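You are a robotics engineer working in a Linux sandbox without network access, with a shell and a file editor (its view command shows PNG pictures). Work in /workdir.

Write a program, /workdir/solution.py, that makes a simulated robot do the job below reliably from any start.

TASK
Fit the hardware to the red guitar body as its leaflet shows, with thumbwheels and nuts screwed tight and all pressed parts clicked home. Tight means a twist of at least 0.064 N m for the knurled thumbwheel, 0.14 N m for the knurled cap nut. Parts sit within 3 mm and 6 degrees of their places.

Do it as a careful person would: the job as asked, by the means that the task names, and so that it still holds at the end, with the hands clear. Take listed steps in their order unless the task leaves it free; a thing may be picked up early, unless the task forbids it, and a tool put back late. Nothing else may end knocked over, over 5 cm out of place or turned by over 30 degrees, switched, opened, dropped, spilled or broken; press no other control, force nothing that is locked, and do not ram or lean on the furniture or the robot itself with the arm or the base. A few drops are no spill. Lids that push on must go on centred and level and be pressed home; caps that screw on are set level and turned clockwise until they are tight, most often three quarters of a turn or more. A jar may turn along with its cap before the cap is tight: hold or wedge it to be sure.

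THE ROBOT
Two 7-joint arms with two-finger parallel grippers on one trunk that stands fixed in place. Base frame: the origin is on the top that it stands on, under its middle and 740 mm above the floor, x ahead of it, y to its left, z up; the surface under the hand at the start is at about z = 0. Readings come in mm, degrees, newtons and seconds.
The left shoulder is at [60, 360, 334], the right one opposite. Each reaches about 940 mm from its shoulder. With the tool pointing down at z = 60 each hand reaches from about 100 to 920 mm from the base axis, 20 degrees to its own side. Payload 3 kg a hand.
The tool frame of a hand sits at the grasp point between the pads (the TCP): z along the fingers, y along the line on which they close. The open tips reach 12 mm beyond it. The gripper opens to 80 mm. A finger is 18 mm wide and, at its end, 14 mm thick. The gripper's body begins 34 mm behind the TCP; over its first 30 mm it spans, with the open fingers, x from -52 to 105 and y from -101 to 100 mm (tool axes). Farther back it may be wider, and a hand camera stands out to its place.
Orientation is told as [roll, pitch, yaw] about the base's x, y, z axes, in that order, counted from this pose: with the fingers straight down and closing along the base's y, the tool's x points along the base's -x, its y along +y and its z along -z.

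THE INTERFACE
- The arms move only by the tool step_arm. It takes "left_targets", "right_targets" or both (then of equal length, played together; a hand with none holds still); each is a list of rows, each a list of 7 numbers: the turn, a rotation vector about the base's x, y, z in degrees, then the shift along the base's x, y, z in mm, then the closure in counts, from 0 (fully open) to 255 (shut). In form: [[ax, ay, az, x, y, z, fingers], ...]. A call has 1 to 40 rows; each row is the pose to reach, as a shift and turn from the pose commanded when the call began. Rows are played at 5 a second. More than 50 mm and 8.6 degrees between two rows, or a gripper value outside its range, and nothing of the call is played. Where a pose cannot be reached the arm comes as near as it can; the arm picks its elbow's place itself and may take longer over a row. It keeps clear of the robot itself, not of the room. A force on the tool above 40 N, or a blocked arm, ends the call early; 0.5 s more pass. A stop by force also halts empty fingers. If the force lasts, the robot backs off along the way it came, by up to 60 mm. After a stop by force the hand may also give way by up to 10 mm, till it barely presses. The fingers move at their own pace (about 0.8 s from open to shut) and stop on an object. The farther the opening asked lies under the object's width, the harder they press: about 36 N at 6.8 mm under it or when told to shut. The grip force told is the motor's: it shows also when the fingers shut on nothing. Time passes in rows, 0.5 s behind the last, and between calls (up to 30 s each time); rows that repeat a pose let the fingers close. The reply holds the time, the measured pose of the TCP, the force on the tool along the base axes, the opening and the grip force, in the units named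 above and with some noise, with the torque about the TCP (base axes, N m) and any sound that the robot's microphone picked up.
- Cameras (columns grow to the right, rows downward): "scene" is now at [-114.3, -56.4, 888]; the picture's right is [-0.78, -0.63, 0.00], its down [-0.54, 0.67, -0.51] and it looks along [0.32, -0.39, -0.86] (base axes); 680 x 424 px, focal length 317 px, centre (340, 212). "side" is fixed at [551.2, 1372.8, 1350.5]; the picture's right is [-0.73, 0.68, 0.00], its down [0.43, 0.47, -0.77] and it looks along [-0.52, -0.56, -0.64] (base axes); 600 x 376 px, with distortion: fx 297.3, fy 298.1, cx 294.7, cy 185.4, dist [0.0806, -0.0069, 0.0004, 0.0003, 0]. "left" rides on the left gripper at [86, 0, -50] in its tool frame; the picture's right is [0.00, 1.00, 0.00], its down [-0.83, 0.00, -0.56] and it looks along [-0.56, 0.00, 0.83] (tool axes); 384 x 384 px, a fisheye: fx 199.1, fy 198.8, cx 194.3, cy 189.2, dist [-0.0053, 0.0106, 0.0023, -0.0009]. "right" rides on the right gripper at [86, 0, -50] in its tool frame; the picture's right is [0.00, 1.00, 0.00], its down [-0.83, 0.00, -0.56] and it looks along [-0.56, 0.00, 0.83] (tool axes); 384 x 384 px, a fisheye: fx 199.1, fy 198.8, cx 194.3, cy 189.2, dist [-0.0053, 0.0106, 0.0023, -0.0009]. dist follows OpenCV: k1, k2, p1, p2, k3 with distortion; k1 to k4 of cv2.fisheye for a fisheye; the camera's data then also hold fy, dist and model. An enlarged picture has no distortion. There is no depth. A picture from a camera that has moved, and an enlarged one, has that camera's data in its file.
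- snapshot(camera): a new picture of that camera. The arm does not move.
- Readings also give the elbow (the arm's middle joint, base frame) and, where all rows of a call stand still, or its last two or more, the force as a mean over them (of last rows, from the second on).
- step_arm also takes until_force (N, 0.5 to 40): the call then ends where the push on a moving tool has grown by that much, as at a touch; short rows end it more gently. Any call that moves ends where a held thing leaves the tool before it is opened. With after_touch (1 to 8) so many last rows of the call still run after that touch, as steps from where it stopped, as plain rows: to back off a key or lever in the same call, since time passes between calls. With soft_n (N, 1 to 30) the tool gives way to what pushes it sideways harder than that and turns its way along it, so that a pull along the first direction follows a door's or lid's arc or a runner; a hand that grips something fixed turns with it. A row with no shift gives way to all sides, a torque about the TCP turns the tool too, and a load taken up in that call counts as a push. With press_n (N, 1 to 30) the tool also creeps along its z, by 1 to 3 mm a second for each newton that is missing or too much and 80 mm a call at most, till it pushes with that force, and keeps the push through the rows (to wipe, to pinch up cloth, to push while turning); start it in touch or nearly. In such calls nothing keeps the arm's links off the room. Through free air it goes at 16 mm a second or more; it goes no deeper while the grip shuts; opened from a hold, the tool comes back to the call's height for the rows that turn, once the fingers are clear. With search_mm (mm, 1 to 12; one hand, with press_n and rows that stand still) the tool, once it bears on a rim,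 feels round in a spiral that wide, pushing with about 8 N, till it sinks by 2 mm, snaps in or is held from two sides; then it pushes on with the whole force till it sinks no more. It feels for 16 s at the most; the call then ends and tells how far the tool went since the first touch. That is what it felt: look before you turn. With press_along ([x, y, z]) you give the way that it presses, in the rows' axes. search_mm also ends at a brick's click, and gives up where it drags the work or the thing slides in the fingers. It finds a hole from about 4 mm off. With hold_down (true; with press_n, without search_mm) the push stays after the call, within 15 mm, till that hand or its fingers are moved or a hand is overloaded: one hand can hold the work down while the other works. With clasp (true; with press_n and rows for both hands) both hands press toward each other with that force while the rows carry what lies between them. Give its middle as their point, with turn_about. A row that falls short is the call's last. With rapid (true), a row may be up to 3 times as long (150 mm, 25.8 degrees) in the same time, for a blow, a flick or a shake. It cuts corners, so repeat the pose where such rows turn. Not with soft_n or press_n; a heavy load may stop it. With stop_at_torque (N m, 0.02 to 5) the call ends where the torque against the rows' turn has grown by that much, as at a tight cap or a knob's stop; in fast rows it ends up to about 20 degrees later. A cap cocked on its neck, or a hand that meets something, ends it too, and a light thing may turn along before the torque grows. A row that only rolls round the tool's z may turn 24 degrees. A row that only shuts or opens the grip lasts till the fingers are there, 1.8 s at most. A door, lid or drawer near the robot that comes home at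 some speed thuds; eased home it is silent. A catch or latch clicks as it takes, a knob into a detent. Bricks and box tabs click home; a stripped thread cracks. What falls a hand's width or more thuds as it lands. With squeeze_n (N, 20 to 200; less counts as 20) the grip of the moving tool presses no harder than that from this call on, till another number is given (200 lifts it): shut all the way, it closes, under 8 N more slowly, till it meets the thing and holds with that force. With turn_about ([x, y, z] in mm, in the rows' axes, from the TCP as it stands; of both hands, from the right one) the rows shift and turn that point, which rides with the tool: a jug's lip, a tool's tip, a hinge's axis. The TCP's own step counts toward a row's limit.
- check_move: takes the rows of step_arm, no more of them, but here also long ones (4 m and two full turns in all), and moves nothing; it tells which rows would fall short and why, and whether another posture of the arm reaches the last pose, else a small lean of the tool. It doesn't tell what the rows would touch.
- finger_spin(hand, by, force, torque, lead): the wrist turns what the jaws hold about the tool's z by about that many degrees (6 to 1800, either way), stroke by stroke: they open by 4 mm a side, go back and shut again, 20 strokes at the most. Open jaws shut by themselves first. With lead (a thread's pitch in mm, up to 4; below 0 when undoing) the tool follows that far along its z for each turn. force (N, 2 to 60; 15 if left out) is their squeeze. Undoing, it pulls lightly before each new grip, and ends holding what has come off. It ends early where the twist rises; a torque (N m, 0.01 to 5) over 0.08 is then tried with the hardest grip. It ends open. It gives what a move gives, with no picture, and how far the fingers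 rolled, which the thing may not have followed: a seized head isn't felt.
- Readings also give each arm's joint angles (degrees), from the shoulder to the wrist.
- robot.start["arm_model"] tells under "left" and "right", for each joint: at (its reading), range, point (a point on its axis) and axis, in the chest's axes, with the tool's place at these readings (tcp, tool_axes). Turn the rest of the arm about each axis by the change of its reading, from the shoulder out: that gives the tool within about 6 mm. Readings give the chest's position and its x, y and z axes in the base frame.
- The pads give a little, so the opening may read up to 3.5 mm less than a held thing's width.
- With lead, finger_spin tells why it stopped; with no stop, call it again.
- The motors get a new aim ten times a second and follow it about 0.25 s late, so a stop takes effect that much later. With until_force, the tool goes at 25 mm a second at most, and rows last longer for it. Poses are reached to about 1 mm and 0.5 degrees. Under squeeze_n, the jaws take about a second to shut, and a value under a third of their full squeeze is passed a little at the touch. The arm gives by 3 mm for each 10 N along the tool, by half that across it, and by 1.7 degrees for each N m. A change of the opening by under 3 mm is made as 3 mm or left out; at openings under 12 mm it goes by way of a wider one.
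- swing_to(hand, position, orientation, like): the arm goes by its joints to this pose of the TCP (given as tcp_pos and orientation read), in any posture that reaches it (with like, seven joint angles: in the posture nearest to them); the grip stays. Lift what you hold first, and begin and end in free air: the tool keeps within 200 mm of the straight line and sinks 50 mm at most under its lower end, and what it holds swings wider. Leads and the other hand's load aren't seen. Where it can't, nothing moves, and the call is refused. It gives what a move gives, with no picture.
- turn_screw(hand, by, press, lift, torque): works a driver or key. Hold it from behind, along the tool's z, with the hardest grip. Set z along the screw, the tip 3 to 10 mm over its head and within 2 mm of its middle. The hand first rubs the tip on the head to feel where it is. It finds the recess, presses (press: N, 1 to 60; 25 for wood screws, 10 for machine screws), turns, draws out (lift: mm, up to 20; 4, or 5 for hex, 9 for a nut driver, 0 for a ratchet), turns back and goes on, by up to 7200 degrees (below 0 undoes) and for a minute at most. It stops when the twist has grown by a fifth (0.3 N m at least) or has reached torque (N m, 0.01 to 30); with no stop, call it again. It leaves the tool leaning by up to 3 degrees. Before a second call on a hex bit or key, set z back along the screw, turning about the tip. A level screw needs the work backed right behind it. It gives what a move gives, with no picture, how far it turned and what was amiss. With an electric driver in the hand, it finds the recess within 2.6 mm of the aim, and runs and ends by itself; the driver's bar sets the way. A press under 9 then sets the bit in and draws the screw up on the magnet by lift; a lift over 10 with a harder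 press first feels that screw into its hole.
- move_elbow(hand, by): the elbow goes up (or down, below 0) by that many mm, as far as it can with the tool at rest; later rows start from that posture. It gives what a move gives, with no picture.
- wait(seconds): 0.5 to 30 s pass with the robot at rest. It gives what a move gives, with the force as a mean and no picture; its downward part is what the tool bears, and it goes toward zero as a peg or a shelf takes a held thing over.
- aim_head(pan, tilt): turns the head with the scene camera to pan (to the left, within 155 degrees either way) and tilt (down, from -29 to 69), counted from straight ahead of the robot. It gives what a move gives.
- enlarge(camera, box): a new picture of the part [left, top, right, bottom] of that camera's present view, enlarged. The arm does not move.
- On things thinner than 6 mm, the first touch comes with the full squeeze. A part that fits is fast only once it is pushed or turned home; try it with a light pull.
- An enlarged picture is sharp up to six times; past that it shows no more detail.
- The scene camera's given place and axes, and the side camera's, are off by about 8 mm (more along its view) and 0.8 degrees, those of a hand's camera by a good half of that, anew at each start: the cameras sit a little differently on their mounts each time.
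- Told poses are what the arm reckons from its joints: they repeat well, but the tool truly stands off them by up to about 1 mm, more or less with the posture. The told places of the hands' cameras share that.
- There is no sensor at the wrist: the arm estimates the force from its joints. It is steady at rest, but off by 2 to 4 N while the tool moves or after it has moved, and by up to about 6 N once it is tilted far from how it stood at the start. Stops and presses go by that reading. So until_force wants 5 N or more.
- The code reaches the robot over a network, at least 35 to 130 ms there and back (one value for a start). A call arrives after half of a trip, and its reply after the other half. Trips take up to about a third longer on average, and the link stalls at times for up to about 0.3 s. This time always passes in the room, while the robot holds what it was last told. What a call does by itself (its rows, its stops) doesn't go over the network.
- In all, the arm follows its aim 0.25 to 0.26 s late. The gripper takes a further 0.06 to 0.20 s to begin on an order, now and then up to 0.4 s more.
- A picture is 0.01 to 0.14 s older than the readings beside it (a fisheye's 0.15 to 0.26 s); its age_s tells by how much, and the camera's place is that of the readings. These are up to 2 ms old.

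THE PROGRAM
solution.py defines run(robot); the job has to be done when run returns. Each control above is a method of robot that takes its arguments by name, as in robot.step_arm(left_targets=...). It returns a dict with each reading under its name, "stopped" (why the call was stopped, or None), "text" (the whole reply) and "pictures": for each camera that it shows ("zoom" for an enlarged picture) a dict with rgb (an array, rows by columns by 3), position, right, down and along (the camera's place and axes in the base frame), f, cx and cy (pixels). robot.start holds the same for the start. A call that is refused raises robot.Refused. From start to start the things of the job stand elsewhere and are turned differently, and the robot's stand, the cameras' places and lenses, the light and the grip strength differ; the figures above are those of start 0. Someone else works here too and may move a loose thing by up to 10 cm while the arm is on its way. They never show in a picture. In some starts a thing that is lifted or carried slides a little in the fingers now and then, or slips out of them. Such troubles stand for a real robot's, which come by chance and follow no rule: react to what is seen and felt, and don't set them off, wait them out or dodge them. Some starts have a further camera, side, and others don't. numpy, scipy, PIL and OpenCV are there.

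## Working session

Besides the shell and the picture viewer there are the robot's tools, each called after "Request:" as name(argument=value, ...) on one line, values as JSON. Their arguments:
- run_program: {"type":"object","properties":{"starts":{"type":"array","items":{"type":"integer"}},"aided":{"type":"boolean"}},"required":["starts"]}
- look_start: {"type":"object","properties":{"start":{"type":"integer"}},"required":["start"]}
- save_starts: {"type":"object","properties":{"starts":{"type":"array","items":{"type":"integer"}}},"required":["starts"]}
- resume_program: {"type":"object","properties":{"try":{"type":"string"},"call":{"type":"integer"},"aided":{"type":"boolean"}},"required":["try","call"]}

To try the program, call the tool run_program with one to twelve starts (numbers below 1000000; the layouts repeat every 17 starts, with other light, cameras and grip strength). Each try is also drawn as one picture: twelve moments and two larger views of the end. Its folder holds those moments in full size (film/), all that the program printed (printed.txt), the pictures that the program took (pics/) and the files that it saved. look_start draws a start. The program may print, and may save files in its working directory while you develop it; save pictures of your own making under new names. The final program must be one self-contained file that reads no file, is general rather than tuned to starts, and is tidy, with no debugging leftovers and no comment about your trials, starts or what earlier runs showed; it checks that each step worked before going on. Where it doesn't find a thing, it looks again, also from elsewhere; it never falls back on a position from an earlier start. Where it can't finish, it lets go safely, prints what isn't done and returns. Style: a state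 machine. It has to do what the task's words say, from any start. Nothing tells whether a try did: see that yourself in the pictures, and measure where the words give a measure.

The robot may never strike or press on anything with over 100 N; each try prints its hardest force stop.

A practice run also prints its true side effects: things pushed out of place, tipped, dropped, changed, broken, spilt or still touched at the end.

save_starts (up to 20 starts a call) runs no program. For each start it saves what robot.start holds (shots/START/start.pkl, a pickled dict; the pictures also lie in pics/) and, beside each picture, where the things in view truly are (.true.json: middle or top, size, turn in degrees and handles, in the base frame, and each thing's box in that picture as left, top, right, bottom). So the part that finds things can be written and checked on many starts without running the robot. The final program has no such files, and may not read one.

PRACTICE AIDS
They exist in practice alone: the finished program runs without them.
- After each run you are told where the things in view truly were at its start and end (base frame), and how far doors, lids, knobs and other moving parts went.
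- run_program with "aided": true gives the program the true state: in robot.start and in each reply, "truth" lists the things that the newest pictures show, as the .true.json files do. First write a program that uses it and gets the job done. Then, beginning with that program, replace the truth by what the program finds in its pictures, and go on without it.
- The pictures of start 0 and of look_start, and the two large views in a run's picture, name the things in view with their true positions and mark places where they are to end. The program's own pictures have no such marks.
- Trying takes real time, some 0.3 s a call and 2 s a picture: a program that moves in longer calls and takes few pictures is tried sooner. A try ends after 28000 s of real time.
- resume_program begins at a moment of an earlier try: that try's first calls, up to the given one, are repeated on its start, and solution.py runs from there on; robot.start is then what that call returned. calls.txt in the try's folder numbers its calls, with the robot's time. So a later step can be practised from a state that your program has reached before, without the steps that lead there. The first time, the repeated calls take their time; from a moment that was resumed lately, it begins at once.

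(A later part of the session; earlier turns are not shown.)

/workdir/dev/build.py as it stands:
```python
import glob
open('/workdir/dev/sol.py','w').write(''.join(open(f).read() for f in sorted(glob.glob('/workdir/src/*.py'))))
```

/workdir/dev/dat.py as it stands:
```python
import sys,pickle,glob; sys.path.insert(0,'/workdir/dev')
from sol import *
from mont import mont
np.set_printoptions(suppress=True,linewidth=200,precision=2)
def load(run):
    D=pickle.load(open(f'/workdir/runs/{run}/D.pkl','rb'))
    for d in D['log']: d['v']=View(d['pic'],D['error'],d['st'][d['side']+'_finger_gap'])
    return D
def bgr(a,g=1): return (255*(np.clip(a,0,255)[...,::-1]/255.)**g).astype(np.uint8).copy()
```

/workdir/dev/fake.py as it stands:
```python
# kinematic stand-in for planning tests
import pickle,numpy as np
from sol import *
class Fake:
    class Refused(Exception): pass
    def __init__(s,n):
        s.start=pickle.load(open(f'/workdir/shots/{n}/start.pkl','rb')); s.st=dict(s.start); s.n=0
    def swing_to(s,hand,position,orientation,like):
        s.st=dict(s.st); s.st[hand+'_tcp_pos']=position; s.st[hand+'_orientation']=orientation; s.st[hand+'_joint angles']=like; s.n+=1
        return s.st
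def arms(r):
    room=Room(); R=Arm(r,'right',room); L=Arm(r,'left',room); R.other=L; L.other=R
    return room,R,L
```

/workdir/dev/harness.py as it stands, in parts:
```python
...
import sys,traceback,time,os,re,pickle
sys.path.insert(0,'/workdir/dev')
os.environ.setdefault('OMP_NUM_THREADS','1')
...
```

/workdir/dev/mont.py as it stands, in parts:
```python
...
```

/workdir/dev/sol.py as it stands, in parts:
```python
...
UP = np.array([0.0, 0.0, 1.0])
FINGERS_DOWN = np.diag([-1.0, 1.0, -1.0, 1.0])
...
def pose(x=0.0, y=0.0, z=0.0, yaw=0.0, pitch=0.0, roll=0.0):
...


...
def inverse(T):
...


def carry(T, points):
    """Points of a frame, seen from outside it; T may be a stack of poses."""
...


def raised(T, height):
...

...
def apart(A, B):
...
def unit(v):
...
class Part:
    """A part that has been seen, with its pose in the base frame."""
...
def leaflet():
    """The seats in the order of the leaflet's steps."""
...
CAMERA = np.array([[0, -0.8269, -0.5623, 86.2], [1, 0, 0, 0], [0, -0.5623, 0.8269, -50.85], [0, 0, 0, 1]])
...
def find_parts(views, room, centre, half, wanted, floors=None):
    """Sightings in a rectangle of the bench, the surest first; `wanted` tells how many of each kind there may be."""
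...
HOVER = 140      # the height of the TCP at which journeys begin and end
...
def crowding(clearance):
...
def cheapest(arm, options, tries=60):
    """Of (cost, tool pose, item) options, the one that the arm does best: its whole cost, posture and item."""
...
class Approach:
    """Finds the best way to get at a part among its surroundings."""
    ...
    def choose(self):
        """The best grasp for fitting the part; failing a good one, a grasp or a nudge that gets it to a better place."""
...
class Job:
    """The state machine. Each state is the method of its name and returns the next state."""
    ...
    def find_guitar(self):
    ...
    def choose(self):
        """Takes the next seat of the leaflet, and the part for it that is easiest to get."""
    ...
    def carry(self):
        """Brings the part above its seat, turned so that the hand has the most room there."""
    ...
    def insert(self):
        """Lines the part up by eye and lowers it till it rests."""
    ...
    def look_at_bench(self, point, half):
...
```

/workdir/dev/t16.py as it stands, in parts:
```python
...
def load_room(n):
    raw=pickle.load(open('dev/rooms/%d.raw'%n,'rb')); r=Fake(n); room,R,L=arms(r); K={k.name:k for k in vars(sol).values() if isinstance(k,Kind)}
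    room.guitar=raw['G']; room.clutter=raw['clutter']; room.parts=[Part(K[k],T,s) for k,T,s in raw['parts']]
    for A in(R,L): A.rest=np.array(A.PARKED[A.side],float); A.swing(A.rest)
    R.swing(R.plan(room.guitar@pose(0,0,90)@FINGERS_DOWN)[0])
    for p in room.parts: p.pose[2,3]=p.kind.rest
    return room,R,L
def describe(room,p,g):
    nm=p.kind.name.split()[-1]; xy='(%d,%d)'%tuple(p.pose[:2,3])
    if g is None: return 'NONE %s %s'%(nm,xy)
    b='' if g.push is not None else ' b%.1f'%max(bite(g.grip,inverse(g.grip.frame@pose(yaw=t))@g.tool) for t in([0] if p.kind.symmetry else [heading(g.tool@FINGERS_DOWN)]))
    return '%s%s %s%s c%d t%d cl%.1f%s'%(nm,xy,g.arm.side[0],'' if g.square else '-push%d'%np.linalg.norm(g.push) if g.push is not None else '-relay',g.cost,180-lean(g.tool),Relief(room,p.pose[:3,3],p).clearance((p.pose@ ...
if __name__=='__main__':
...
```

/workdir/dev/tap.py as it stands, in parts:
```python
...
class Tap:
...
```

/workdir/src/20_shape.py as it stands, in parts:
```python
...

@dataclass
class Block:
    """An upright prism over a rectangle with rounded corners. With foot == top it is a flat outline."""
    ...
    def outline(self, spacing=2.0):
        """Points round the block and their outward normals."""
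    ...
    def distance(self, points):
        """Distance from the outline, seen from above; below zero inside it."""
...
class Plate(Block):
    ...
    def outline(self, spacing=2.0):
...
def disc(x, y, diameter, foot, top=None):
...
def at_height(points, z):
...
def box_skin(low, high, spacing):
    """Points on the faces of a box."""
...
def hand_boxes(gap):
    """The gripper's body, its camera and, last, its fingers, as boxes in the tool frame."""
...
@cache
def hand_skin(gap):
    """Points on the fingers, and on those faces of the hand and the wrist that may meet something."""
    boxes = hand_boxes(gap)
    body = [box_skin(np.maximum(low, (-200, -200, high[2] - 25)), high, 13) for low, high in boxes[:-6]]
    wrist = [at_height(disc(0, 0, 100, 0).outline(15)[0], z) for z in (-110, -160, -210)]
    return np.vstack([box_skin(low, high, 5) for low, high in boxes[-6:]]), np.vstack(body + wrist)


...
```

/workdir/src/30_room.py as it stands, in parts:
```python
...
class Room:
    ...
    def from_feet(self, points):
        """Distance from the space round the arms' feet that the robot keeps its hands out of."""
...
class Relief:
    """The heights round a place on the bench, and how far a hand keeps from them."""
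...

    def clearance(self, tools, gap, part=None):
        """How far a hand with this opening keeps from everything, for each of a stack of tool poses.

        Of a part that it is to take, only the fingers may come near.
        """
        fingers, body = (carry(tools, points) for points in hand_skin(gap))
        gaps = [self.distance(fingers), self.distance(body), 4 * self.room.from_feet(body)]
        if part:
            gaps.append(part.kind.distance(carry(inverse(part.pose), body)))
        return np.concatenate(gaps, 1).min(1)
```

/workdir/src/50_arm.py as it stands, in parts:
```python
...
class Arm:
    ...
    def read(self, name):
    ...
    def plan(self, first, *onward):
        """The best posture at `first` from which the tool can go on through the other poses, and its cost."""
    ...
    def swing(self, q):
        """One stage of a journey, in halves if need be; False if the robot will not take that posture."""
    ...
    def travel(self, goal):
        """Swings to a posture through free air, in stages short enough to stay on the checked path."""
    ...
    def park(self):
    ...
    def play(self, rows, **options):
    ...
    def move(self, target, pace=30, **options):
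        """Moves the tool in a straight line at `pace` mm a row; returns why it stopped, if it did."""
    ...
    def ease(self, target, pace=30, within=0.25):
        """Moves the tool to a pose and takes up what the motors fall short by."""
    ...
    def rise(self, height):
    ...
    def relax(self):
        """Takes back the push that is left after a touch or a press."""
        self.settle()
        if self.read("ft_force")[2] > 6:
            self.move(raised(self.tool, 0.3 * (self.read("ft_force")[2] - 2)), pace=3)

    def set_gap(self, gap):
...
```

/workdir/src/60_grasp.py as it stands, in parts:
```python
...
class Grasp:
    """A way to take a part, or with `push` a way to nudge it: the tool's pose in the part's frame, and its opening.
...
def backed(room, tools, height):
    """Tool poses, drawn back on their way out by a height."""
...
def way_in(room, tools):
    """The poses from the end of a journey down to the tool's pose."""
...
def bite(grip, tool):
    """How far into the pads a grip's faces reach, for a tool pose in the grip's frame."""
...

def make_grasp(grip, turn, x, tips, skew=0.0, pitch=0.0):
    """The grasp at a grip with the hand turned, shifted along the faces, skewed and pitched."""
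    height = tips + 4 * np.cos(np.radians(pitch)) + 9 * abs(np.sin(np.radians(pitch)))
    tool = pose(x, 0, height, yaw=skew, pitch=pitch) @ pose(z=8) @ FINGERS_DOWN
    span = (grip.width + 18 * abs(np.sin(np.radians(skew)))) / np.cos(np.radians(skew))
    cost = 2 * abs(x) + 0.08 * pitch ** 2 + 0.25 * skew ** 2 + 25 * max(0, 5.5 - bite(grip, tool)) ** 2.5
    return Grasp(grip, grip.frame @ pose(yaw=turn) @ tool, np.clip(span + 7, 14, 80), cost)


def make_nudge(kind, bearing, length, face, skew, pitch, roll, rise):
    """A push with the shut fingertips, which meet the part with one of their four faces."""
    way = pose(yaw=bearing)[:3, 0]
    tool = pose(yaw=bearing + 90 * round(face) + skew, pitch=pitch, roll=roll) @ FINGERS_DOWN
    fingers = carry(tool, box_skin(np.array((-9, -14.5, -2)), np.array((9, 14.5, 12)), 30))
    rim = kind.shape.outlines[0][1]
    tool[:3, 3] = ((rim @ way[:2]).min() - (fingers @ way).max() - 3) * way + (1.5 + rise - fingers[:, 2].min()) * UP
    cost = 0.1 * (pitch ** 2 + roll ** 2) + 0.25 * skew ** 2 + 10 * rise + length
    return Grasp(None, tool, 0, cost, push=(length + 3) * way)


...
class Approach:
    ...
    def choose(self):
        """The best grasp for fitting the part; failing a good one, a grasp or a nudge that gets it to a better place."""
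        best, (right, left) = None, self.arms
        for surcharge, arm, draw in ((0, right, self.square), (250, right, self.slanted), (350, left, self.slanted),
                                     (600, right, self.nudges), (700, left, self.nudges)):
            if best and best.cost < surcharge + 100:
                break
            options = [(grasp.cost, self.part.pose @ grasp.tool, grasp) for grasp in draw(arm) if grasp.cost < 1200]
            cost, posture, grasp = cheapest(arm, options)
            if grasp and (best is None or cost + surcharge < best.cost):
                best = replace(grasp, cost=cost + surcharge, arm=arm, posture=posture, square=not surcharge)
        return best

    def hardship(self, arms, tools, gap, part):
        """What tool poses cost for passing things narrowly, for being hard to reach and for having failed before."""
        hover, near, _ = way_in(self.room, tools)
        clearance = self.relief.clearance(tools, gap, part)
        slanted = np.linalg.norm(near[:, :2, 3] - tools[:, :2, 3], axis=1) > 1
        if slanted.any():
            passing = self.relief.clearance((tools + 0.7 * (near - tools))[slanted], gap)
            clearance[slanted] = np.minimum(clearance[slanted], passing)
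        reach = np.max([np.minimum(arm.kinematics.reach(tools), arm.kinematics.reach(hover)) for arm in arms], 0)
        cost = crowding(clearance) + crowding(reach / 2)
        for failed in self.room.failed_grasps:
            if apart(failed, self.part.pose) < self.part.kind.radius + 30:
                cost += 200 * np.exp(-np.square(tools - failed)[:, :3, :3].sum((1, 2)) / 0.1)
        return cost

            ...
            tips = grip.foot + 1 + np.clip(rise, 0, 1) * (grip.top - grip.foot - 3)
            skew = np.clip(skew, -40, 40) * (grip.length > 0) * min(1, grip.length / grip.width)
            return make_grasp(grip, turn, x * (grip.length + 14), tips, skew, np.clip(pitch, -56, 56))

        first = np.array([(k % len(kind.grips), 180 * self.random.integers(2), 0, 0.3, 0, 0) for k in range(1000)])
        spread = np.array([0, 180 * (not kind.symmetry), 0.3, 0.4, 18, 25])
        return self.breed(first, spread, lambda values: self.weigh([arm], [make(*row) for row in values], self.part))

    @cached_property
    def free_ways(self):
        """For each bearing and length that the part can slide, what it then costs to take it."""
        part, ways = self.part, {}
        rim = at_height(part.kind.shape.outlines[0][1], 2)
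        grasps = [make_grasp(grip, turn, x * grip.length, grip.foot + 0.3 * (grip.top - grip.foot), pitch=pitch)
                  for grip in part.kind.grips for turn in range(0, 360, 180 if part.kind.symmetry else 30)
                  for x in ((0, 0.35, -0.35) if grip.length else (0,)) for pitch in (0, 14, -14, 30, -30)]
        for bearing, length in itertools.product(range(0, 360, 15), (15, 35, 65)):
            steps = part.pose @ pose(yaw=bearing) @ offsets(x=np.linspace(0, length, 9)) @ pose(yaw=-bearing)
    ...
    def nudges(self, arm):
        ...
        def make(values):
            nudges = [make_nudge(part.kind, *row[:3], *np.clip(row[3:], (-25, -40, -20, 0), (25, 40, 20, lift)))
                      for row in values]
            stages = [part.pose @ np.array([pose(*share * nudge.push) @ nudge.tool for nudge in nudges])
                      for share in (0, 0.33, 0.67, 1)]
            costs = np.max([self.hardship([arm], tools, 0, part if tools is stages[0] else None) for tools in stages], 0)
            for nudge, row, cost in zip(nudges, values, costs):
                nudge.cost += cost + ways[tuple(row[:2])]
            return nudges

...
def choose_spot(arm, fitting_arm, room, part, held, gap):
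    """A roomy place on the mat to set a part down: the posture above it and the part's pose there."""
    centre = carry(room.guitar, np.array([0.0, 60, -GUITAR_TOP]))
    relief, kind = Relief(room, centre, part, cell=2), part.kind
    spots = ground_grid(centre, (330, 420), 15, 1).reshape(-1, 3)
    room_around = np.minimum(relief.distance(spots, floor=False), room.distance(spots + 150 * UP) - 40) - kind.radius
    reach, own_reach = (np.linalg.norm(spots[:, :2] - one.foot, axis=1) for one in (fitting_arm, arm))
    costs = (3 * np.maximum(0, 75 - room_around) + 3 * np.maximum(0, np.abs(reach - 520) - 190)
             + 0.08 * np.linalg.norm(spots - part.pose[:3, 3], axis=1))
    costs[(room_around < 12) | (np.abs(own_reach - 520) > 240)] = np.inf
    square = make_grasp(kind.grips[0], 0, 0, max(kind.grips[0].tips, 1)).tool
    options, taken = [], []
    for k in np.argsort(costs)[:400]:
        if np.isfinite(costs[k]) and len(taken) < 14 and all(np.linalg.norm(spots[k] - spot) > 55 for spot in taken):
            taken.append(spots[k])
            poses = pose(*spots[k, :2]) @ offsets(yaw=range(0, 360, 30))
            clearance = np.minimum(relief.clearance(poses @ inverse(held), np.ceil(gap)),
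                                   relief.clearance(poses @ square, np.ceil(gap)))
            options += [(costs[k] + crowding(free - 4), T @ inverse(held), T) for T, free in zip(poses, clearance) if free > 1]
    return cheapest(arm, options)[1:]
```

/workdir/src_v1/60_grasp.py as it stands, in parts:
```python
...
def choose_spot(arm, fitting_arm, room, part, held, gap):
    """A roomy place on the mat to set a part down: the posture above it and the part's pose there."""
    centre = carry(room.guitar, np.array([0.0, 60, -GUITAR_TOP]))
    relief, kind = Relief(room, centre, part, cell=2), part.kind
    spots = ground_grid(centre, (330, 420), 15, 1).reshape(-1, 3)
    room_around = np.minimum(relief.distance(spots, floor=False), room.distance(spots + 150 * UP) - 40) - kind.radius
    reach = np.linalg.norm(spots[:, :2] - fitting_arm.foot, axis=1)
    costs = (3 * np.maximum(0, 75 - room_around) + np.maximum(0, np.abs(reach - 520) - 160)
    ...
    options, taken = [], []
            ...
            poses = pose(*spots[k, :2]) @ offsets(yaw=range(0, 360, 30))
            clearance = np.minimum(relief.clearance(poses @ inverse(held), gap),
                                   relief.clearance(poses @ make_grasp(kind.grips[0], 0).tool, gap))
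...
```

```bash
cd /workdir && cat > solution.py <<'E'
import sys; sys.path.insert(0,'/workdir/dev')
from harness import *
def run(robot):
    tap=Tap(robot,False); job=Job(tap); R,L=job.arms; room=job.room
    R.rest=R.joints; L.park(); job.find_guitar()
    raw=pickle.load(open('/workdir/dev/rooms/14.raw','rb')); K={k.name:k for k in vars(sol).values() if isinstance(k,Kind)}
    room.clutter=raw['clutter']; room.parts=[Part(K[k],T,s) for k,T,s in raw['parts']]
    def near(x,y): return min(room.parts,key=lambda p:np.hypot(p.pose[0,3]-x,p.pose[1,3]-y))
    W,N1,N2,C,B,P=near(212,-572),near(284,-605),near(214,-679),near(313,15),near(255,-17),near(192,-56)
    tests=[(W,0,0,5,(15,-35)),(N1,0,0,4,(20,-35)),(C,0,0,4,(10,40)),(B,25,0,5,(-20,35)),(N2,20,0,4,(35,-10)),(W,12,80,6,(-30,-15)),(P,30,0,5,(-30,-20)),(C,20,80,5,(30,0)),(N1,10,80,6,(20,-20))]
    for k,(p,pitch,gap,F,d) in enumerate(tests):
      try:
        p.pose[2,3]=0; rel=Relief(room,p.pose[:3,3],p); opts=[]; sh=pose(*d); h=p.kind.height
        for yaw in range(0,360,20):
            T=pose(yaw=yaw,pitch=pitch)@FINGERS_DOWN
            tip=carry(T,np.array([9.0*np.sign(T[2,0])*-1 if pitch else 0,gap/2+7 if gap else 0,12]))
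            T[:3,3]=p.pose[:3,3]+h*UP-tip
            opts.append((crowding(rel.clearance(np.array([T,sh@T]),gap).min()),T,T))
        c,q,T=cheapest(R,opts)
        if q is None: print(k,'no way'); continue
        R.travel(q); R.set_gap(gap); R.ease(raised(T,6),within=0.5)
        s1=R.move(raised(T,-3),pace=1.5,until_force=7); a=R.tool
        rows=R.rows(sh@R.tool,3); s2=R.play(rows,press_n=F,press_along=[0,0,-1]); b=R.tool; f=R.read('ft_force')
        R.rise(HOVER); R.set_gap(80)
        v=job.look_at_bench(p.pose[:3,3]+np.r_[d,0]/2,70); cv2.imwrite('drag%d.png'%k,v.rgb[...,::-1])
        s=find_parts([v],room,p.pose[:3,3]+np.r_[d,0]/2,60,{p.kind:1})
        print(k,p.kind.name,'pitch',pitch,'gap',gap,'F',F,'touch dz %.1f'%(a[2,3]-T[2,3]),'hand',(b-a)[:3,3].round(1),f,'part',(s[0].pose-p.pose)[:3,3].round(1),'%.2f'%s[0].score,s2 and s2[:60])
        if s[0].score>0.45: p.pose=s[0].pose
      except Exception as e: print(k,repr(e)[:200]); R.rise(HOVER)
E
python3 dev/build.py
```

```text
(no output)
```

Request:
run_program(starts=[14])

```text
start 14: the program ran to its end; ended at 208 s after 154 calls; force stops 4, the hardest at 40 N; side effects: none; picture: runs/030_start14/film.png
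truly, at the start (base frame, mm): gold pickup middle [165.0, -236.0, 10.0], turned -48.0 degrees; black pickup middle [191.0, -56.0, 10.0], turned 169.0 degrees; preamp battery middle [254.0, -17.0, 9.0], turned 95.0 degrees; guitar bridge middle [158.0, -463.0, 8.0], turned -23.0 degrees; gold tailpiece middle [117.0, -577.0, 7.0], turned 156.0 degrees; cream pickup ring middle [407.0, -16.0, 18.0], turned -97.0 degrees; cream pickup ring middle [397.0, -100.0, 18.0], turned -97.0 degrees; white pickguard middle [497.0, -67.0, 16.0], turned -97.0 degrees; four-pot control panel middle [229.0, -766.0, 15.0], turned 163.0 degrees; black control knob middle [522.0, -382.0, 9.0], turned 37.0 degrees; black control knob middle [284.0, -605.0, 9.0], turned -29.0 degrees; black control knob middle [214.0, -679.0, 9.0], turned 126.0 degrees; toggle switch middle [438.0, -783.0, 19.0], turned -113.0 degrees; gold output jack middle [469.0, -644.0, 13.0], turned -167.0 degrees; knurled thumbwheel middle [212.0, -572.0, 4.0], turned -37.0 degrees; knurled cap nut middle [312.0, 15.0, 8.0], turned 38.0 degrees
truly, at the end (base frame, mm): gold pickup middle [165.0, -236.0, 10.0], turned -48.0 degrees; black pickup middle [162.0, -76.0, 10.0], turned 168.0 degrees; preamp battery middle [236.0, 16.0, 9.0], turned 95.0 degrees; guitar bridge middle [158.0, -463.0, 8.0], turned -23.0 degrees; gold tailpiece middle [117.0, -577.0, 7.0], turned 156.0 degrees; cream pickup ring middle [407.0, -16.0, 18.0], turned -97.0 degrees; cream pickup ring middle [397.0, -100.0, 18.0], turned -97.0 degrees; white pickguard middle [497.0, -67.0, 16.0], turned -97.0 degrees; four-pot control panel middle [229.0, -766.0, 15.0], turned 163.0 degrees; black control knob middle [522.0, -382.0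, 9.0], turned 37.0 degrees; black control knob middle [307.0, -631.0, 9.0], turned -29.0 degrees; black control knob middle [218.0, -681.0, 9.0], turned 126.0 degrees; toggle switch middle [438.0, -783.0, 19.0], turned -113.0 degrees; orange switch cap middle [369.0, -754.0, 31.0], turned -92.0 degrees; gold output jack middle [469.0, -644.0, 13.0], turned -167.0 degrees; knurled thumbwheel middle [211.0, -574.0, 4.0], turned -37.0 degrees
0 thumbwheel pitch 0 gap 0 F 5 touch dz 0.1 hand [ 2.2 -3.6  0.4] [-0.3, -0.3, 0.2] part [ 0.3 -1.4 -0.2] 1.06 stopped in row 3 (right hand): the force on the tool passed 
1 knob pitch 0 gap 0 F 4 touch dz 4.2 hand [ 3.5 -5.6  0. ] [-0.1, -0.1, -1.5] part [ 2.8 -5.6 -0.2] 0.90 stopped in row 4 (right hand): the force on the tool passed 
2 cap nut pitch 0 gap 0 F 4 touch dz 1.8 hand [ 9.2 39.8 -2.6] [-0.1, -0.9, -1.6] part [ 4.  15.4 -0.1] 0.48 None
3 battery pitch 25 gap 0 F 5 touch dz 0.6 hand [-19.2  35.   -0.1] [2.4, -2.7, 6.0] part [-19.6  32.3  -0.2] 0.81 None
4 knob pitch 20 gap 0 F 4 touch dz 4.0 hand [ 5.7 -2.1  0.1] [-0.2, 1.2, -1.6] part [ 4.1 -1.2 -0.5] 1.05 stopped in row 4 (right hand): the force on the tool passed 
5 thumbwheel pitch 12 gap 80 F 6 touch dz 0.4 hand [-8.7 -5.  -0.7] [-0.6, -1.2, -0.3] part [-1.5  0.1 -0. ] 1.06 stopped in row 6 (right hand): the force on the tool passed 
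6 black pickup pitch 30 gap 0 F 5 touch dz 0.9 hand [-29.1 -20.1   0. ] [2.0, 0.5, 3.9] part [-29.5 -20.4  -1.6] 0.96 None
7 cap nut pitch 20 gap 80 F 5 touch dz 3.6 hand [29.6 -0.2 -8.7] [-0.5, -0.2, -1.8] part [ 4.5 -2.1 -0.3] 0.31 None
8 knob pitch 10 gap 80 F 6 touch dz 3.8 hand [ 20.  -20.7  -0.2] [-2.1, 1.1, 2.6] part [ 19.8 -20.2  -0. ] 0.90 None
```

```bash
cd /workdir && grep -n -B1 -A1 "press_n" runs/030_start14/tap.txt | cut -c1-420 | sed 's/ q\[[^]]*\]//' | head -50; python3 dev/mont.py pics/m.png 5 0.7 runs/030_start14/drag?.png
```

```text
42-42 60s step_arm right=7x[0.2, 0.2, -0.1, 0.2, 0.0, -9.8, 255.0] until_force=7 -> [212.0, -572.3, 19.1] F[1.0, 0.1, -0.7] gap0.0 stopped in row 7: the force on the tool changed by as much as was asked
43:43 60s step_arm right=13x[0.0, 0.0, 0.0, 15.0, -35.0, 0.0, 255.0] press_n=5 press_along=[0, 0, -1] -> [214.2, -575.9, 19.5] F[-0.3, -0.3, 0.2] gap3.1 stopped in row 3: the force on the tool passed its limit at 40 N (the readings are from after the stop)
44-44 62s step_arm right=5x[0.0, 0.0, 0.0, 0.0, 0.0, 120.5, 255.0] -> [213.4, -574.9, 139.7] F[-0.1, 0.7, -1.8] gap0.0 
--
54-54 73s step_arm right=6x[0.0, 0.1, -0.1, 0.2, -0.4, -8.6, 255.0] until_force=7 -> [284.0, -605.1, 30.2] F[1.0, -0.5, -1.0] gap0.0 stopped in row 3: the force on the tool changed by as much as was asked
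55:55 75s step_arm right=14x[0.0, 0.0, 0.0, 20.0, -35.0, 0.0, 255.0] press_n=4 press_along=[0, 0, -1] -> [287.5, -610.7, 30.2] F[-0.1, -0.1, -1.5] gap0.0 stopped in row 4: the force on the tool passed its limit at 40 N (the readings are from after the stop)
56-56 76s step_arm right=4x[0.0, 0.0, 0.0, 0.0, 0.0, 109.8, 255.0] -> [287.6, -610.2, 140.0] F[-0.3, -1.8, -1.2] gap0.0 
--
70-70 95s step_arm right=6x[0.1, -0.1, 0.2, 0.1, 0.2, -8.9, 255.0] until_force=7 -> [313.4, 15.2, 27.2] F[0.2, -1.5, 0.3] gap0.0 stopped in row 5: the force on the tool changed by as much as was asked
71:71 98s step_arm right=14x[0.0, 0.0, 0.0, 10.0, 40.0, 0.0, 255.0] press_n=4 press_along=[0, 0, -1] -> [322.6, 55.0, 24.6] F[-0.1, -0.9, -1.6] gap0.0 
72-72 99s step_arm right=4x[0.0, 0.0, 0.0, 0.0, 0.0, 115.4, 255.0] -> [322.8, 54.8, 140.1] F[-0.6, 0.8, -0.7] gap0.0 
--
82-82 114s step_arm right=7x[0.1, 0.1, -0.1, -0.2, 0.3, -9.1, 255.0] until_force=7 -> [252.4, -18.4, 31.9] F[0.8, -2.0, -0.4] gap0.0 stopped in row 7: the force on the tool changed by as much as was asked
83:83 117s step_arm right=14x[0.0, 0.0, 0.0, -20.0, 35.0, 0.0, 255.0] press_n=5 press_along=[0, 0, -1] -> [233.2, 16.6, 31.8] F[2.4, -2.7, 6.0] gap0.0 
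84-84 119s step_arm right=4x[0.0, 0.0, 0.0, 0.0, 0.0, 108.2, 255.0] -> [232.2, 16.1, 137.7] F[-0.7, -1.4, -1.8] gap0.0 
--
95-95 135s step_arm right=7x[0.1, -0.1, -0.0, 0.1, -0.2, -9.3, 255.0] until_force=7 -> [212.8, -675.0, 32.4] F[0.5, 0.0, 0.4] gap0.0 stopped in row 4: the force on the tool changed by as much as was asked
96:96 136s step_arm right=13x[0.0, 0.0, 0.0, 35.0, -10.0, 0.0, 255.0] press_n=4 press_along=[0, 0, -1] -> [218.5, -677.1, 32.5] F[-0.2, 1.2, -1.6] gap0.0 stopped in row 4: the force on the tool passed its limit at 40 N (the readings are from after the stop)
97-97 137s step_arm right=4x[0.0, 0.0, 0.0, 0.0, 0.0, 107.5, 255.0] -> [217.6, -676.9, 140.4] F[-0.9, -0.9, -1.4] gap0.0 
--
107-107 149s step_arm right=7x[-0.1, 0.1, -0.1, -0.3, -0.0, -9.3, 0.0] until_force=7 -> [190.8, -615.3, 21.0] F[-0.9, -0.9, -1.4] gap79.7 stopped in row 7: the force on the tool changed by as much as was asked
108:108 150s step_arm right=12x[0.0, 0.0, 0.0, -30.0, -15.0, 0.0, 0.0] press_n=6 press_along=[0, 0, -1] -> [182.1, -620.3, 20.3] F[-0.6, -1.2, -0.3] gap79.7 stopped in row 6: the force on the tool passed its limit at 40 N (the readings are from after the stop)
109-109 152s step_arm right=4x[0.0, 0.0, 0.0, 0.0, 0.0, 119.7, 0.0] -> [182.3, -619.9, 140.0] F[0.4, -0.6, -2.3] gap79.7 
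--
124-124 170s step_arm right=7x[0.0, 0.0, 0.0, 0.2, -0.4, -9.2, 255.0] until_force=7 -> [190.1, -55.6, 35.4] F[0.5, -0.9, -2.3] gap0.0 stopped in row 6: the force on the tool changed by as much as was asked
125:125 173s step_arm right=13x[0.0, 0.0, 0.0, -30.0, -20.0, 0.0, 255.0] press_n=5 press_along=[0, 0, -1] -> [161.0, -75.7, 35.4] F[2.0, 0.5, 3.9] gap0.0 
126-126 174s step_arm right=4x[0.0, 0.0, 0.0, 0.0, 0.0, 104.6, 255.0] -> [159.0, -76.7, 137.7] F[0.2, -1.7, -1.2] gap0.0 
--
136-136 185s step_arm right=6x[0.0, -0.1, 0.2, -0.4, 0.1, -8.8, 0.0] until_force=7 -> [283.6, -1.5, 31.4] F[0.1, -0.3, 0.1] gap79.9 stopped in row 5: the force on the tool changed by as much as was asked
137:137 188s step_arm right=10x[0.0, 0.0, 0.0, 30.0, 0.0, 0.0, 0.0] press_n=5 press_along=[0, 0, -1] -> [313.2, -1.7, 22.7] F[-0.5, -0.2, -1.8] gap79.9 
138-138 189s step_arm right=4x[0.0, 0.0, 0.0, 0.0, 0.0, 117.3, 0.0] -> [313.3, -2.5, 140.9] F[0.2, 0.6, -2.5] gap79.9 
--
149-149 202s step_arm right=6x[0.0, 0.1, 0.1, 0.1, 0.4, -8.8, 0.0] until_force=7 -> [264.5, -652.7, 31.2] F[-0.3, -1.2, 0.4] gap79.9 stopped in row 5: the force on the tool changed by as much as was asked
150:150 205s step_arm right=10x[0.0, 0.0, 0.0, 20.0, -20.0, 0.0, 0.0] press_n=6 press_along=[0, 0, -1] -> [284.5, -673.4, 31.0] F[-2.1, 1.1, 2.6] gap79.9 
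151-151 206s step_arm right=4x[0.0, 0.0, 0.0, 0.0, 0.0, 109.0, 0.0] -> [284.1, -673.2, 138.0] F[0.7, -0.8, -1.0] gap79.9 
```

```bash
cd /workdir && python3 - <<'E'
import re
p='src/20_shape.py'; s=open(p).read()
a=s.index('@cache\ndef hand_skin'); b=s.index('@dataclass\nclass Shape')
s=s[:a]+'''@cache
def hand_skin():
    """Points on one shut finger, and on those faces of the hand and the wrist that may meet something."""
    boxes = hand_boxes(0)
    body = [box_skin(np.maximum(low, (-200, -200, high[2] - 25)), high, 13) for low, high in boxes[:-6]]
    wrist = [at_height(disc(0, 0, 100, 0).outline(15)[0], z) for z in (-110, -160, -210)]
    return np.vstack([box_skin(low, high, 6.1) for low, high in boxes[-6::2]]), np.vstack(body + wrist)


'''+s[b:]
open(p,'w').write(s)
p='src/30_room.py'; s=open(p).read()
a=s.index('    def clearance(self, tools, gap, part=None)')
s=s[:a]+'''    def finger_clearance(self, tools, gaps):
        """How far the fingers keep from everything, for each of a stack of tool poses and their openings."""
        finger = hand_skin()[0] + np.multiply.outer(gaps, (0, 0.5, 0))[..., None, :]
        return np.minimum(*(self.distance(carry(tools, finger * (1, side, 1))).min(1) for side in (1, -1)))

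    def clearance(self, tools, gaps, part=None):
        """The same for the whole hand. Of a part that it is to take, only the fingers may come near."""
        body = carry(tools, hand_skin()[1])
        free = np.minimum(self.distance(body), 4 * self.room.from_feet(body))
        if part:
            free = np.minimum(free, part.kind.distance(carry(inverse(part.pose), body)))
        return np.minimum(free.min(1), self.finger_clearance(tools, gaps))
'''
open(p,'w').write(s)

p='src/60_grasp.py'; s=open(p).read()
a=s.index('def make_grasp'); b=s.index('def make_nudge')
s=s[:a]+'''def make_grasp(grip, turn, x, tips, skew=0.0, pitch=0.0, aside=0.0):
    """The grasp at a grip with the hand turned, shifted along the faces, skewed and pitched.

    A hand that stands `aside` opens wider, and draws the part to its middle as it shuts.
    """
    height = tips + 4 * np.cos(np.radians(pitch)) + 9 * abs(np.sin(np.radians(pitch)))
    tool = pose(x, 0, height, yaw=skew, pitch=pitch) @ pose(z=8) @ FINGERS_DOWN
    gap = np.clip((grip.width + 18 * abs(np.sin(np.radians(skew)))) / np.cos(np.radians(skew)) + 7, 14, 80)
    aside = np.clip(aside, gap / 2 - 40, 40 - gap / 2)
    cost = 2 * abs(x) + 0.08 * pitch ** 2 + 0.25 * skew ** 2 + 3 * abs(aside) + 25 * max(0, 5.5 - bite(grip, tool)) ** 2.5
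    return Grasp(grip, grip.frame @ pose(yaw=turn) @ tool @ pose(y=aside), gap + 2 * abs(aside), cost)


'''+s[b:]
a=s.index('    def hardship'); b=s.index('    @cached_property\n    def free_ways')
s=s[:a]+'''    def hardship(self, arms, tools, gaps, part):
        """What tool poses cost for passing things narrowly, for being out of reach and for having failed before."""
        hover, near, _ = way_in(self.room, tools)
        clearance = self.relief.clearance(tools, gaps, part)
        slanted = (np.linalg.norm(near[:, :2, 3] - tools[:, :2, 3], axis=1) > 1) & (clearance > 0)
        if slanted.any():
            passing = self.relief.clearance((tools + 0.7 * (near - tools))[slanted], gaps[slanted])
            clearance[slanted] = np.minimum(clearance[slanted], passing)
        reach = np.max([np.minimum(arm.kinematics.reach(tools), arm.kinematics.reach(hover)) for arm in arms], 0)
        cost = crowding(clearance) + crowding(reach + 3)
        for failed in self.room.failed_grasps:
            if apart(failed, self.part.pose) < self.part.kind.radius + 50:
                cost += 200 * np.exp(-np.square(tools - failed)[:, :3, :3].sum((1, 2)) / 0.1)
        return cost

    def weigh(self, arms, grasps, part):
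        """Adds to each grasp's cost what its surroundings make it cost, also by hiding the part from the camera."""
        tools = part.pose @ np.array([grasp.tool for grasp in grasps])
        gaps, widths = np.array([(grasp.gap, grasp.grip.width) for grasp in grasps]).T
        top = carry(part.pose, part.kind.body.top * UP)
        eyes = (backed(self.room, tools, 40) @ CAMERA)[:, None, :3, 3]
        blind = self.relief.distance(top + np.arange(10, 90, 8)[:, None] * unit(eyes - top)).min(1) < 0
        costs = self.hardship(arms, tools, gaps, part) + crowding(self.relief.finger_clearance(tools, widths) + 4)
        for grasp, cost in zip(grasps, costs + 70 * blind):
            grasp.cost += cost
        return grasps

    def square(self, arm):
        """The grasps that serve to fit the part."""
        kind, lowest = self.part.kind, 0.9 - self.part.pose[2, 3]
        grasps = [make_grasp(grip, turn, x, max(grip.tips, lowest)) for grip in kind.grips if grip.tips is not None
                  for turn in range(0, 360, 180 if kind.symmetry else 10) for x in {0, grip.near, -grip.near}]
        return self.weigh([arm], grasps, self.part)

    def breed(self, first, spread, make):
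        """Draws values about the first ones, then again and again about the best; keeps one for each way of the hand."""
        means, best = first, {}
        for narrowing in (1, *np.geomspace(0.5, 0.02, 11)):
            values = means + narrowing * spread * self.random.normal(size=means.shape)
            for row, grasp in zip(values, make(values)):
                way = tuple(np.round(grasp.tool[:2, :3] * (0, 3, 6)).ravel())
                if way not in best or grasp.cost < best[way][0].cost:
                    best[way] = grasp, row
            ranked = sorted(best.values(), key=lambda entry: entry[0].cost)
            means = np.array([row for _, row in ranked[:int(8 + 60 * narrowing)]])[np.arange(250) % min(len(ranked), int(8 + 60 * narrowing))]
        return [grasp for grasp, _ in ranked]

    def slanted(self, arm):
        """Grasps for a tight place."""
        kind = self.part.kind

        def make(index, turn, x, rise, skew, pitch, aside):
            grip = kind.grips[int(index)]
            tips = grip.foot + 1 + np.clip(rise, 0, 1) * (grip.top - grip.foot - 3)
            skew = np.clip(skew, -40, 40) * min(1, grip.length / grip.width)
            return make_grasp(grip, turn, x * (grip.length + 14), tips, skew, np.clip(pitch, -56, 56),
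                              aside - np.clip(aside, -10, 10))

        first = np.array([(k % len(kind.grips), 180 * self.random.integers(2), 0, 0.3, 0, 0, 0) for k in range(1000)])
        spread = np.array([0, 120 * (not kind.symmetry), 0.3, 0.4, 18, 25, 20])
        return self.breed(first, spread, lambda values: self.weigh([arm], [make(*row) for row in values], self.part))

'''+s[b:]
s=s.replace("self.hardship([arm], tools, 0, part if","self.hardship([arm], tools, np.zeros(len(tools)), part if")
s=s.replace("relief.clearance(poses @ inverse(held), np.ceil(gap))","relief.clearance(poses @ inverse(held), gap)").replace("relief.clearance(poses @ square, np.ceil(gap))","relief.clearance(poses @ square, gap)")
s=s.replace("""(350, left, self.slanted),
                                     (600, right, self.nudges), (700, left, self.nudges)):""","""(350, left, self.slanted)):""")
open(p,'w').write(s)
p='dev/t16.py'; s=open(p).read()
s=s.replace("R.swing(R.plan(room.guitar@pose(0,0,90)@FINGERS_DOWN)[0])","R.swing(R.plan(room.guitar@pose(30,-60,100)@FINGERS_DOWN)[0])").replace("np.ceil(g.gap)","g.gap")
s=s.replace("return '%s%s %s%s c%d t%d cl%.1f%s'%(","b+=' g%d'%g.gap if g.gap>g.grip.width+12 else ''\n    return '%s%s %s%s c%d t%d cl%.1f%s'%(")
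open(p,'w').write(s)
E
python3 dev/build.py; rm -f pics/hard_*; cat dev/par.sh; (OMP_NUM_THREADS=1 OPENBLAS_NUM_THREADS=1 python3 dev/t16.py 0 1 2 3 4 5 6 7 8 > /tmp/a.txt 2>&1 &  OMP_NUM_THREADS=1 OPENBLAS_NUM_THREADS=1 python3 dev/t16.py 9 10 11 12 13 14 15 16 > /tmp/b.txt 2>&1; wait); cat /tmp/a.txt /tmp/b.txt
```

```text
#!/bin/bash
# runs a script over all layouts on two cores
export OMP_NUM_THREADS=1 OPENBLAS_NUM_THREADS=1
python3 $1 0 1 2 3 4 5 6 7 8 > /tmp/o1 2>&1 & python3 $1 9 10 11 12 13 14 15 16 > /tmp/o2 2>&1; wait; cat /tmp/o1 /tmp/o2
0 18s thumbwheel(591,-739) r-relay c349 t4 cl5.0 b5.2; bridge(193,-526) r-relay c555 t4 cl6.9 b6.9 g52; nut(421,-277) r-relay c282 t2 cl5.0 b5.3; battery(187,-374) l-relay c686 t9 cl3.0 b4.1 g80; pickup(213,-176) r-relay c364 t25 cl31.6 b8.0; pickup(142,-46) r-relay c409 t26 cl33.9 b7.7
1 11s tailpiece(158,-586) r-relay c432 t4 cl7.1 b5.4; missing thumbwheel; battery(281,-281) r-relay c417 t24 cl24.2 b5.4; pickup(673,-175) r-relay c399 t0 cl6.4 b5.4 g80; jack(661,-736) r-relay c485 t15 cl10.2 b6.0 g80
2 42s tailpiece(304,-389) l-relay c463 t5 cl6.2 b5.4; NONE bridge (116,-473); nut(403,369) r-relay c327 t6 cl6.5 b5.7; pickup(144,-93) r-relay c413 t25 cl32.2 b8.0; switch(115,-247) l-relay c536 t31 cl6.3 b5.3; jack(257,-443) r-relay c392 t25 cl28.6 b5.0; knob(222,-302) l-relay c445 t1 cl6.3 b5.6; NONE knob (506,-305)
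3 23s NONE thumbwheel (500,-566); nut(436,-181) r-relay c326 t1 cl3.8 b5.0; battery(182,-397) l-relay c741 t12 cl2.3 b4.2 g71; pickup(200,-204) r-relay c420 t26 cl7.5 b5.5; jack(361,-606) r-relay c288 t1 cl5.6 b5.4; knob(342,-807) r-relay c348 t14 cl7.7 b7.5
4 32s thumbwheel(64,-588) r-relay c441 t14 cl5.0 b4.9; pickup(147,-232) l-relay c457 t14 cl20.4 b8.7; pickup(42,-221) l-relay c503 t12 cl6.0 b9.0; switch(108,-517) r-relay c466 t34 cl22.8 b5.2; NONE knob (454,-406)
5 29s thumbwheel(210,-315) l-relay c546 t0 cl7.8 b5.4; bridge(213,-432) r-relay c572 t33 cl5.4 b6.1 g44; nut(555,-15) r-relay c329 t12 cl6.0 b7.2; NONE nut (519,-260); knob(255,-476) r-relay c404 t33 cl4.9 b5.5
6 36s tailpiece(669,-637) r-relay c448 t13 cl5.6 b8.1 g80; bridge(236,-522) r-relay c492 t31 cl12.0 b5.3; NONE nut (502,-262); nut(405,-102) r-relay c1055 t50 cl1.0 b4.2 g71; pickup(106,-113) l-relay c461 t0 cl48.5 b7.5; pickup(159,-238) l-relay c459 t14 cl5.8 b5.6; panel(79,-590) r-relay c453 t4 cl47.4 b8.4; knob(655,-528) r-relay c468 t22 cl5.0 b7.2 g55
7 33s thumbwheel(656,-645) r-relay c448 t4 cl5.0 b5.3 g64; NONE bridge (197,-421); nut(508,-165) r-relay c352 t9 cl4.1 b4.9 g45; pickup(165,-207) l-relay c424 t4 cl20.0 b8.7; pickguard(522,-43) r-relay c321 t0 cl7.5 b5.0 g76; switch(677,-761) r-relay c414 t24 cl5.7 b6.0; knob(327,-583) r-relay c363 t19 cl4.0 b4.9; knob(462,-574) r-relay c454 t4 cl2.8 b4.9 g80
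8 37s tailpiece(194,-226) l-relay c535 t6 cl6.1 b5.3; switch(524,-265) r-relay c280 t12 cl6.0 b5.4; jack(660,-666) r-relay c367 t19 cl7.8 b5.3; knob(242,-470) r-relay c448 t36 cl6.6 b5.1; knob(503,-476) r-relay c485 t34 cl3.6 b4.7; knob(142,-457) r-relay c570 t31 cl6.5 b5.3; knob(673,-535) r-relay c558 t27 cl3.9 b5.3 g80
9 40s thumbwheel(230,-309) l-relay c457 t3 cl5.0 b5.3; thumbwheel(656,-629) r-relay c628 t46 cl6.3 b3.9 g34; bridge(277,-631) r-relay c345 t0 cl5.4 b5.1; nut(287,-199) r-relay c378 t16 cl5.5 b4.6; nut(507,-183) r-relay c705 t0 cl2.4 b3.1 g80; pickup(97,-105) l-relay c462 t4 cl17.0 b8.4; knob(510,-587) r-relay c307 t8 cl5.5 b5.1; knob(540,-637) r-relay c313 t15 cl5.7 b7.3; knob(146,-541) r-relay c424 t37 cl11.3 b8.5
10 44s tailpiece(209,-244) l-relay c552 t4 cl7.1 b5.5 g32; thumbwheel(494,-704) r-relay c373 t15 cl5.8 b4.7; thumbwheel(122,-550) r-relay c486 t16 cl6.5 b4.7; NONE bridge (188,-395); nut(577,160) r-relay c364 t15 cl20.5 b7.6; battery(424,-85) r-relay c439 t9 cl5.4 b5.5 g60; pickup(110,190) r-relay c413 t17 cl21.9 b8.8; knob(579,-534) r-relay c308 t9 cl6.2 b7.1; knob(250,-473) r-relay c446 t35 cl6.6 b6.7; NONE knob (516,-462)
11 53s tailpiece(99,-186) l-relay c498 t9 cl6.1 b8.0; thumbwheel(205,-252) l-relay c427 t0 cl8.9 b5.5; thumbwheel(676,-354) r-relay c796 t38 cl3.4 b3.1 g48; bridge(186,-92) r-relay c420 t5 cl16.2 b5.7; nut(585,346) l-relay c435 t0 cl9.8 b5.9; pickup(156,251) r-relay c360 t14 cl5.9 b8.4; pickup(414,358) r-relay c317 t4 cl27.8 b6.9; panel(311,-402) r-relay c336 t14 cl31.6 b7.0; knob(230,-482) r-relay c555 t43 cl7.2 b5.1 g80; NONE knob (512,-49); NONE knob (525,-260)
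12 44s thumbwheel(646,-362) r-relay c340 t6 cl5.0 b5.0; thumbwheel(286,-404) r-relay c403 t27 cl5.0 b4.4; bridge(145,-236) l-relay c468 t6 cl6.9 b8.1; nut(503,137) r-relay c343 t11 cl4.3 b4.9; nut(398,114) r-relay c429 t2 cl2.0 b6.8; battery(63,231) r-relay c439 t25 cl5.9 b8.3; switch(206,-336) l-relay c452 t15 cl25.9 b7.3; knob(581,-322) r-relay c311 t13 cl5.9 b5.7; knob(327,-280) l-relay c559 t0 cl2.2 b6.4; knob(515,63) r-relay c1242 t12 cl0.7 b1.9 g33
13 27s NONE thumbwheel (210,-453); bridge(141,-544) r-relay c466 t37 cl15.8 b6.0; nut(433,-289) r-relay c1132 t8 cl2.0 b2.3 g68; pickup(225,-176) r-relay c371 t26 cl26.2 b8.5; knob(613,-730) r-relay c379 t15 cl6.5 b7.7
14 33s tailpiece(116,-577) r-relay c422 t29 cl15.0 b7.8; NONE thumbwheel (678,-628); bridge(157,-463) r-relay c583 t49 cl9.4 b6.0; pickup(165,-236) l-relay c436 t14 cl14.7 b7.6; knob(666,-783) r-relay c423 t1 cl6.1 b7.2 g80; NONE knob (522,-381)
15 38s tailpiece(59,-584) r-relay c501 t22 cl24.8 b6.7; thumbwheel(401,-812) r-relay c409 t21 cl4.9 b4.6; nut(503,-177) r-relay c387 t5 cl3.2 b5.5 g51; battery(192,-323) l-relay c509 t9 cl5.5 b5.7; pickup(163,-194) r-relay c437 t25 cl6.7 b6.8; jack(692,-738) r-relay c429 t7 cl5.9 b7.0; knob(268,-569) r-relay c361 t18 cl5.3 b6.0; knob(663,-804) r-relay c450 t12 cl5.7 b8.7 g80; NONE knob (500,-562)
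16 30s thumbwheel(315,-915) r-relay c422 t23 cl5.4 b4.5; bridge(125,-588) r-relay c505 t22 cl6.2 b7.2; battery(230,-262) r-relay c405 t24 cl6.8 b7.5; pickup(208,-409) l-relay c548 t0 cl6.0 b8.5; pickup(125,-88) l-relay c423 t4 cl32.3 b8.7; knob(401,-687) r-relay c450 t1 cl6.2 b5.4 g69
```

```bash
cd /workdir && ls pics/hard_* | wc -l && cat > dev/t17.py <<'E'
# the planner on listed hard parts
import sys,time; sys.path.insert(0,"/workdir/dev")
from t16 import *
CASES=[(2,116,-473),(7,197,-421),(10,188,-395),(13,210,-453),(0,187,-374),(3,182,-397),(2,506,-305),(4,454,-406),(10,516,-462),(11,512,-49),(11,525,-260),(14,522,-381),(15,500,-562),(12,515,63),(3,500,-566),(14,678,-628),(5,519,-260),(6,502,-262),(6,405,-102),(13,433,-289),(9,507,-183),(11,676,-354),(9,656,-629),(12,398,114)]
def case(k):
    n,x,y=CASES[k]; room,R,L=load_room(n); p=min(room.parts,key=lambda p:np.hypot(p.pose[0,3]-x,p.pose[1,3]-y))
    for seat in leaflet():
        if seat.kind is p.kind: break
        o=[o for o in room.parts if o.kind is seat.kind and not o.fitted]
        if o: o[0].pose=room.guitar@seat.pose; o[0].fitted=True
    return n,room,R,L,p
if __name__=='__main__':
  for k in map(int,sys.argv[1:]):
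    n,room,R,L,p=case(k); t0=time.time(); ds=[]
    for it in range(3):
        g=Approach((R,L),room,p,np.random.default_rng(it)).choose(); d=describe(room,p,g); ds.append(d)
        if it==0: cv2.imwrite('pics/case_%02d.png'%k,top(room,p,g,half=140,s=1.0,label='%d %s'%(n,d)))
        if g is None or g.push is None: break
        p.pose=p.pose@pose(*g.push*(1-3/np.linalg.norm(g.push)))
    print(k,'L%d %.0fs'%(n,time.time()-t0),' -> '.join(ds),flush=True)
E
cat > dev/par2.sh <<'E'
#!/bin/bash
# par2.sh script items...: splits the items over two cores
export OMP_NUM_THREADS=1 OPENBLAS_NUM_THREADS=1
s=$1; shift; a=(); b=(); i=0; for x in "$@"; do if ((i++%2)); then b+=($x); else a+=($x); fi; done
python3 $s ${a[@]} > /tmp/o1 2>&1 & python3 $s ${b[@]} > /tmp/o2 2>&1; wait; cat /tmp/o1 /tmp/o2 | sort -n -s
E
chmod +x dev/par2.sh; dev/par2.sh dev/t17.py $(seq 0 23) >/dev/null; python3 dev/mont.py pics/m.png 6 1.0 pics/case_*.png
```

```text
26
```

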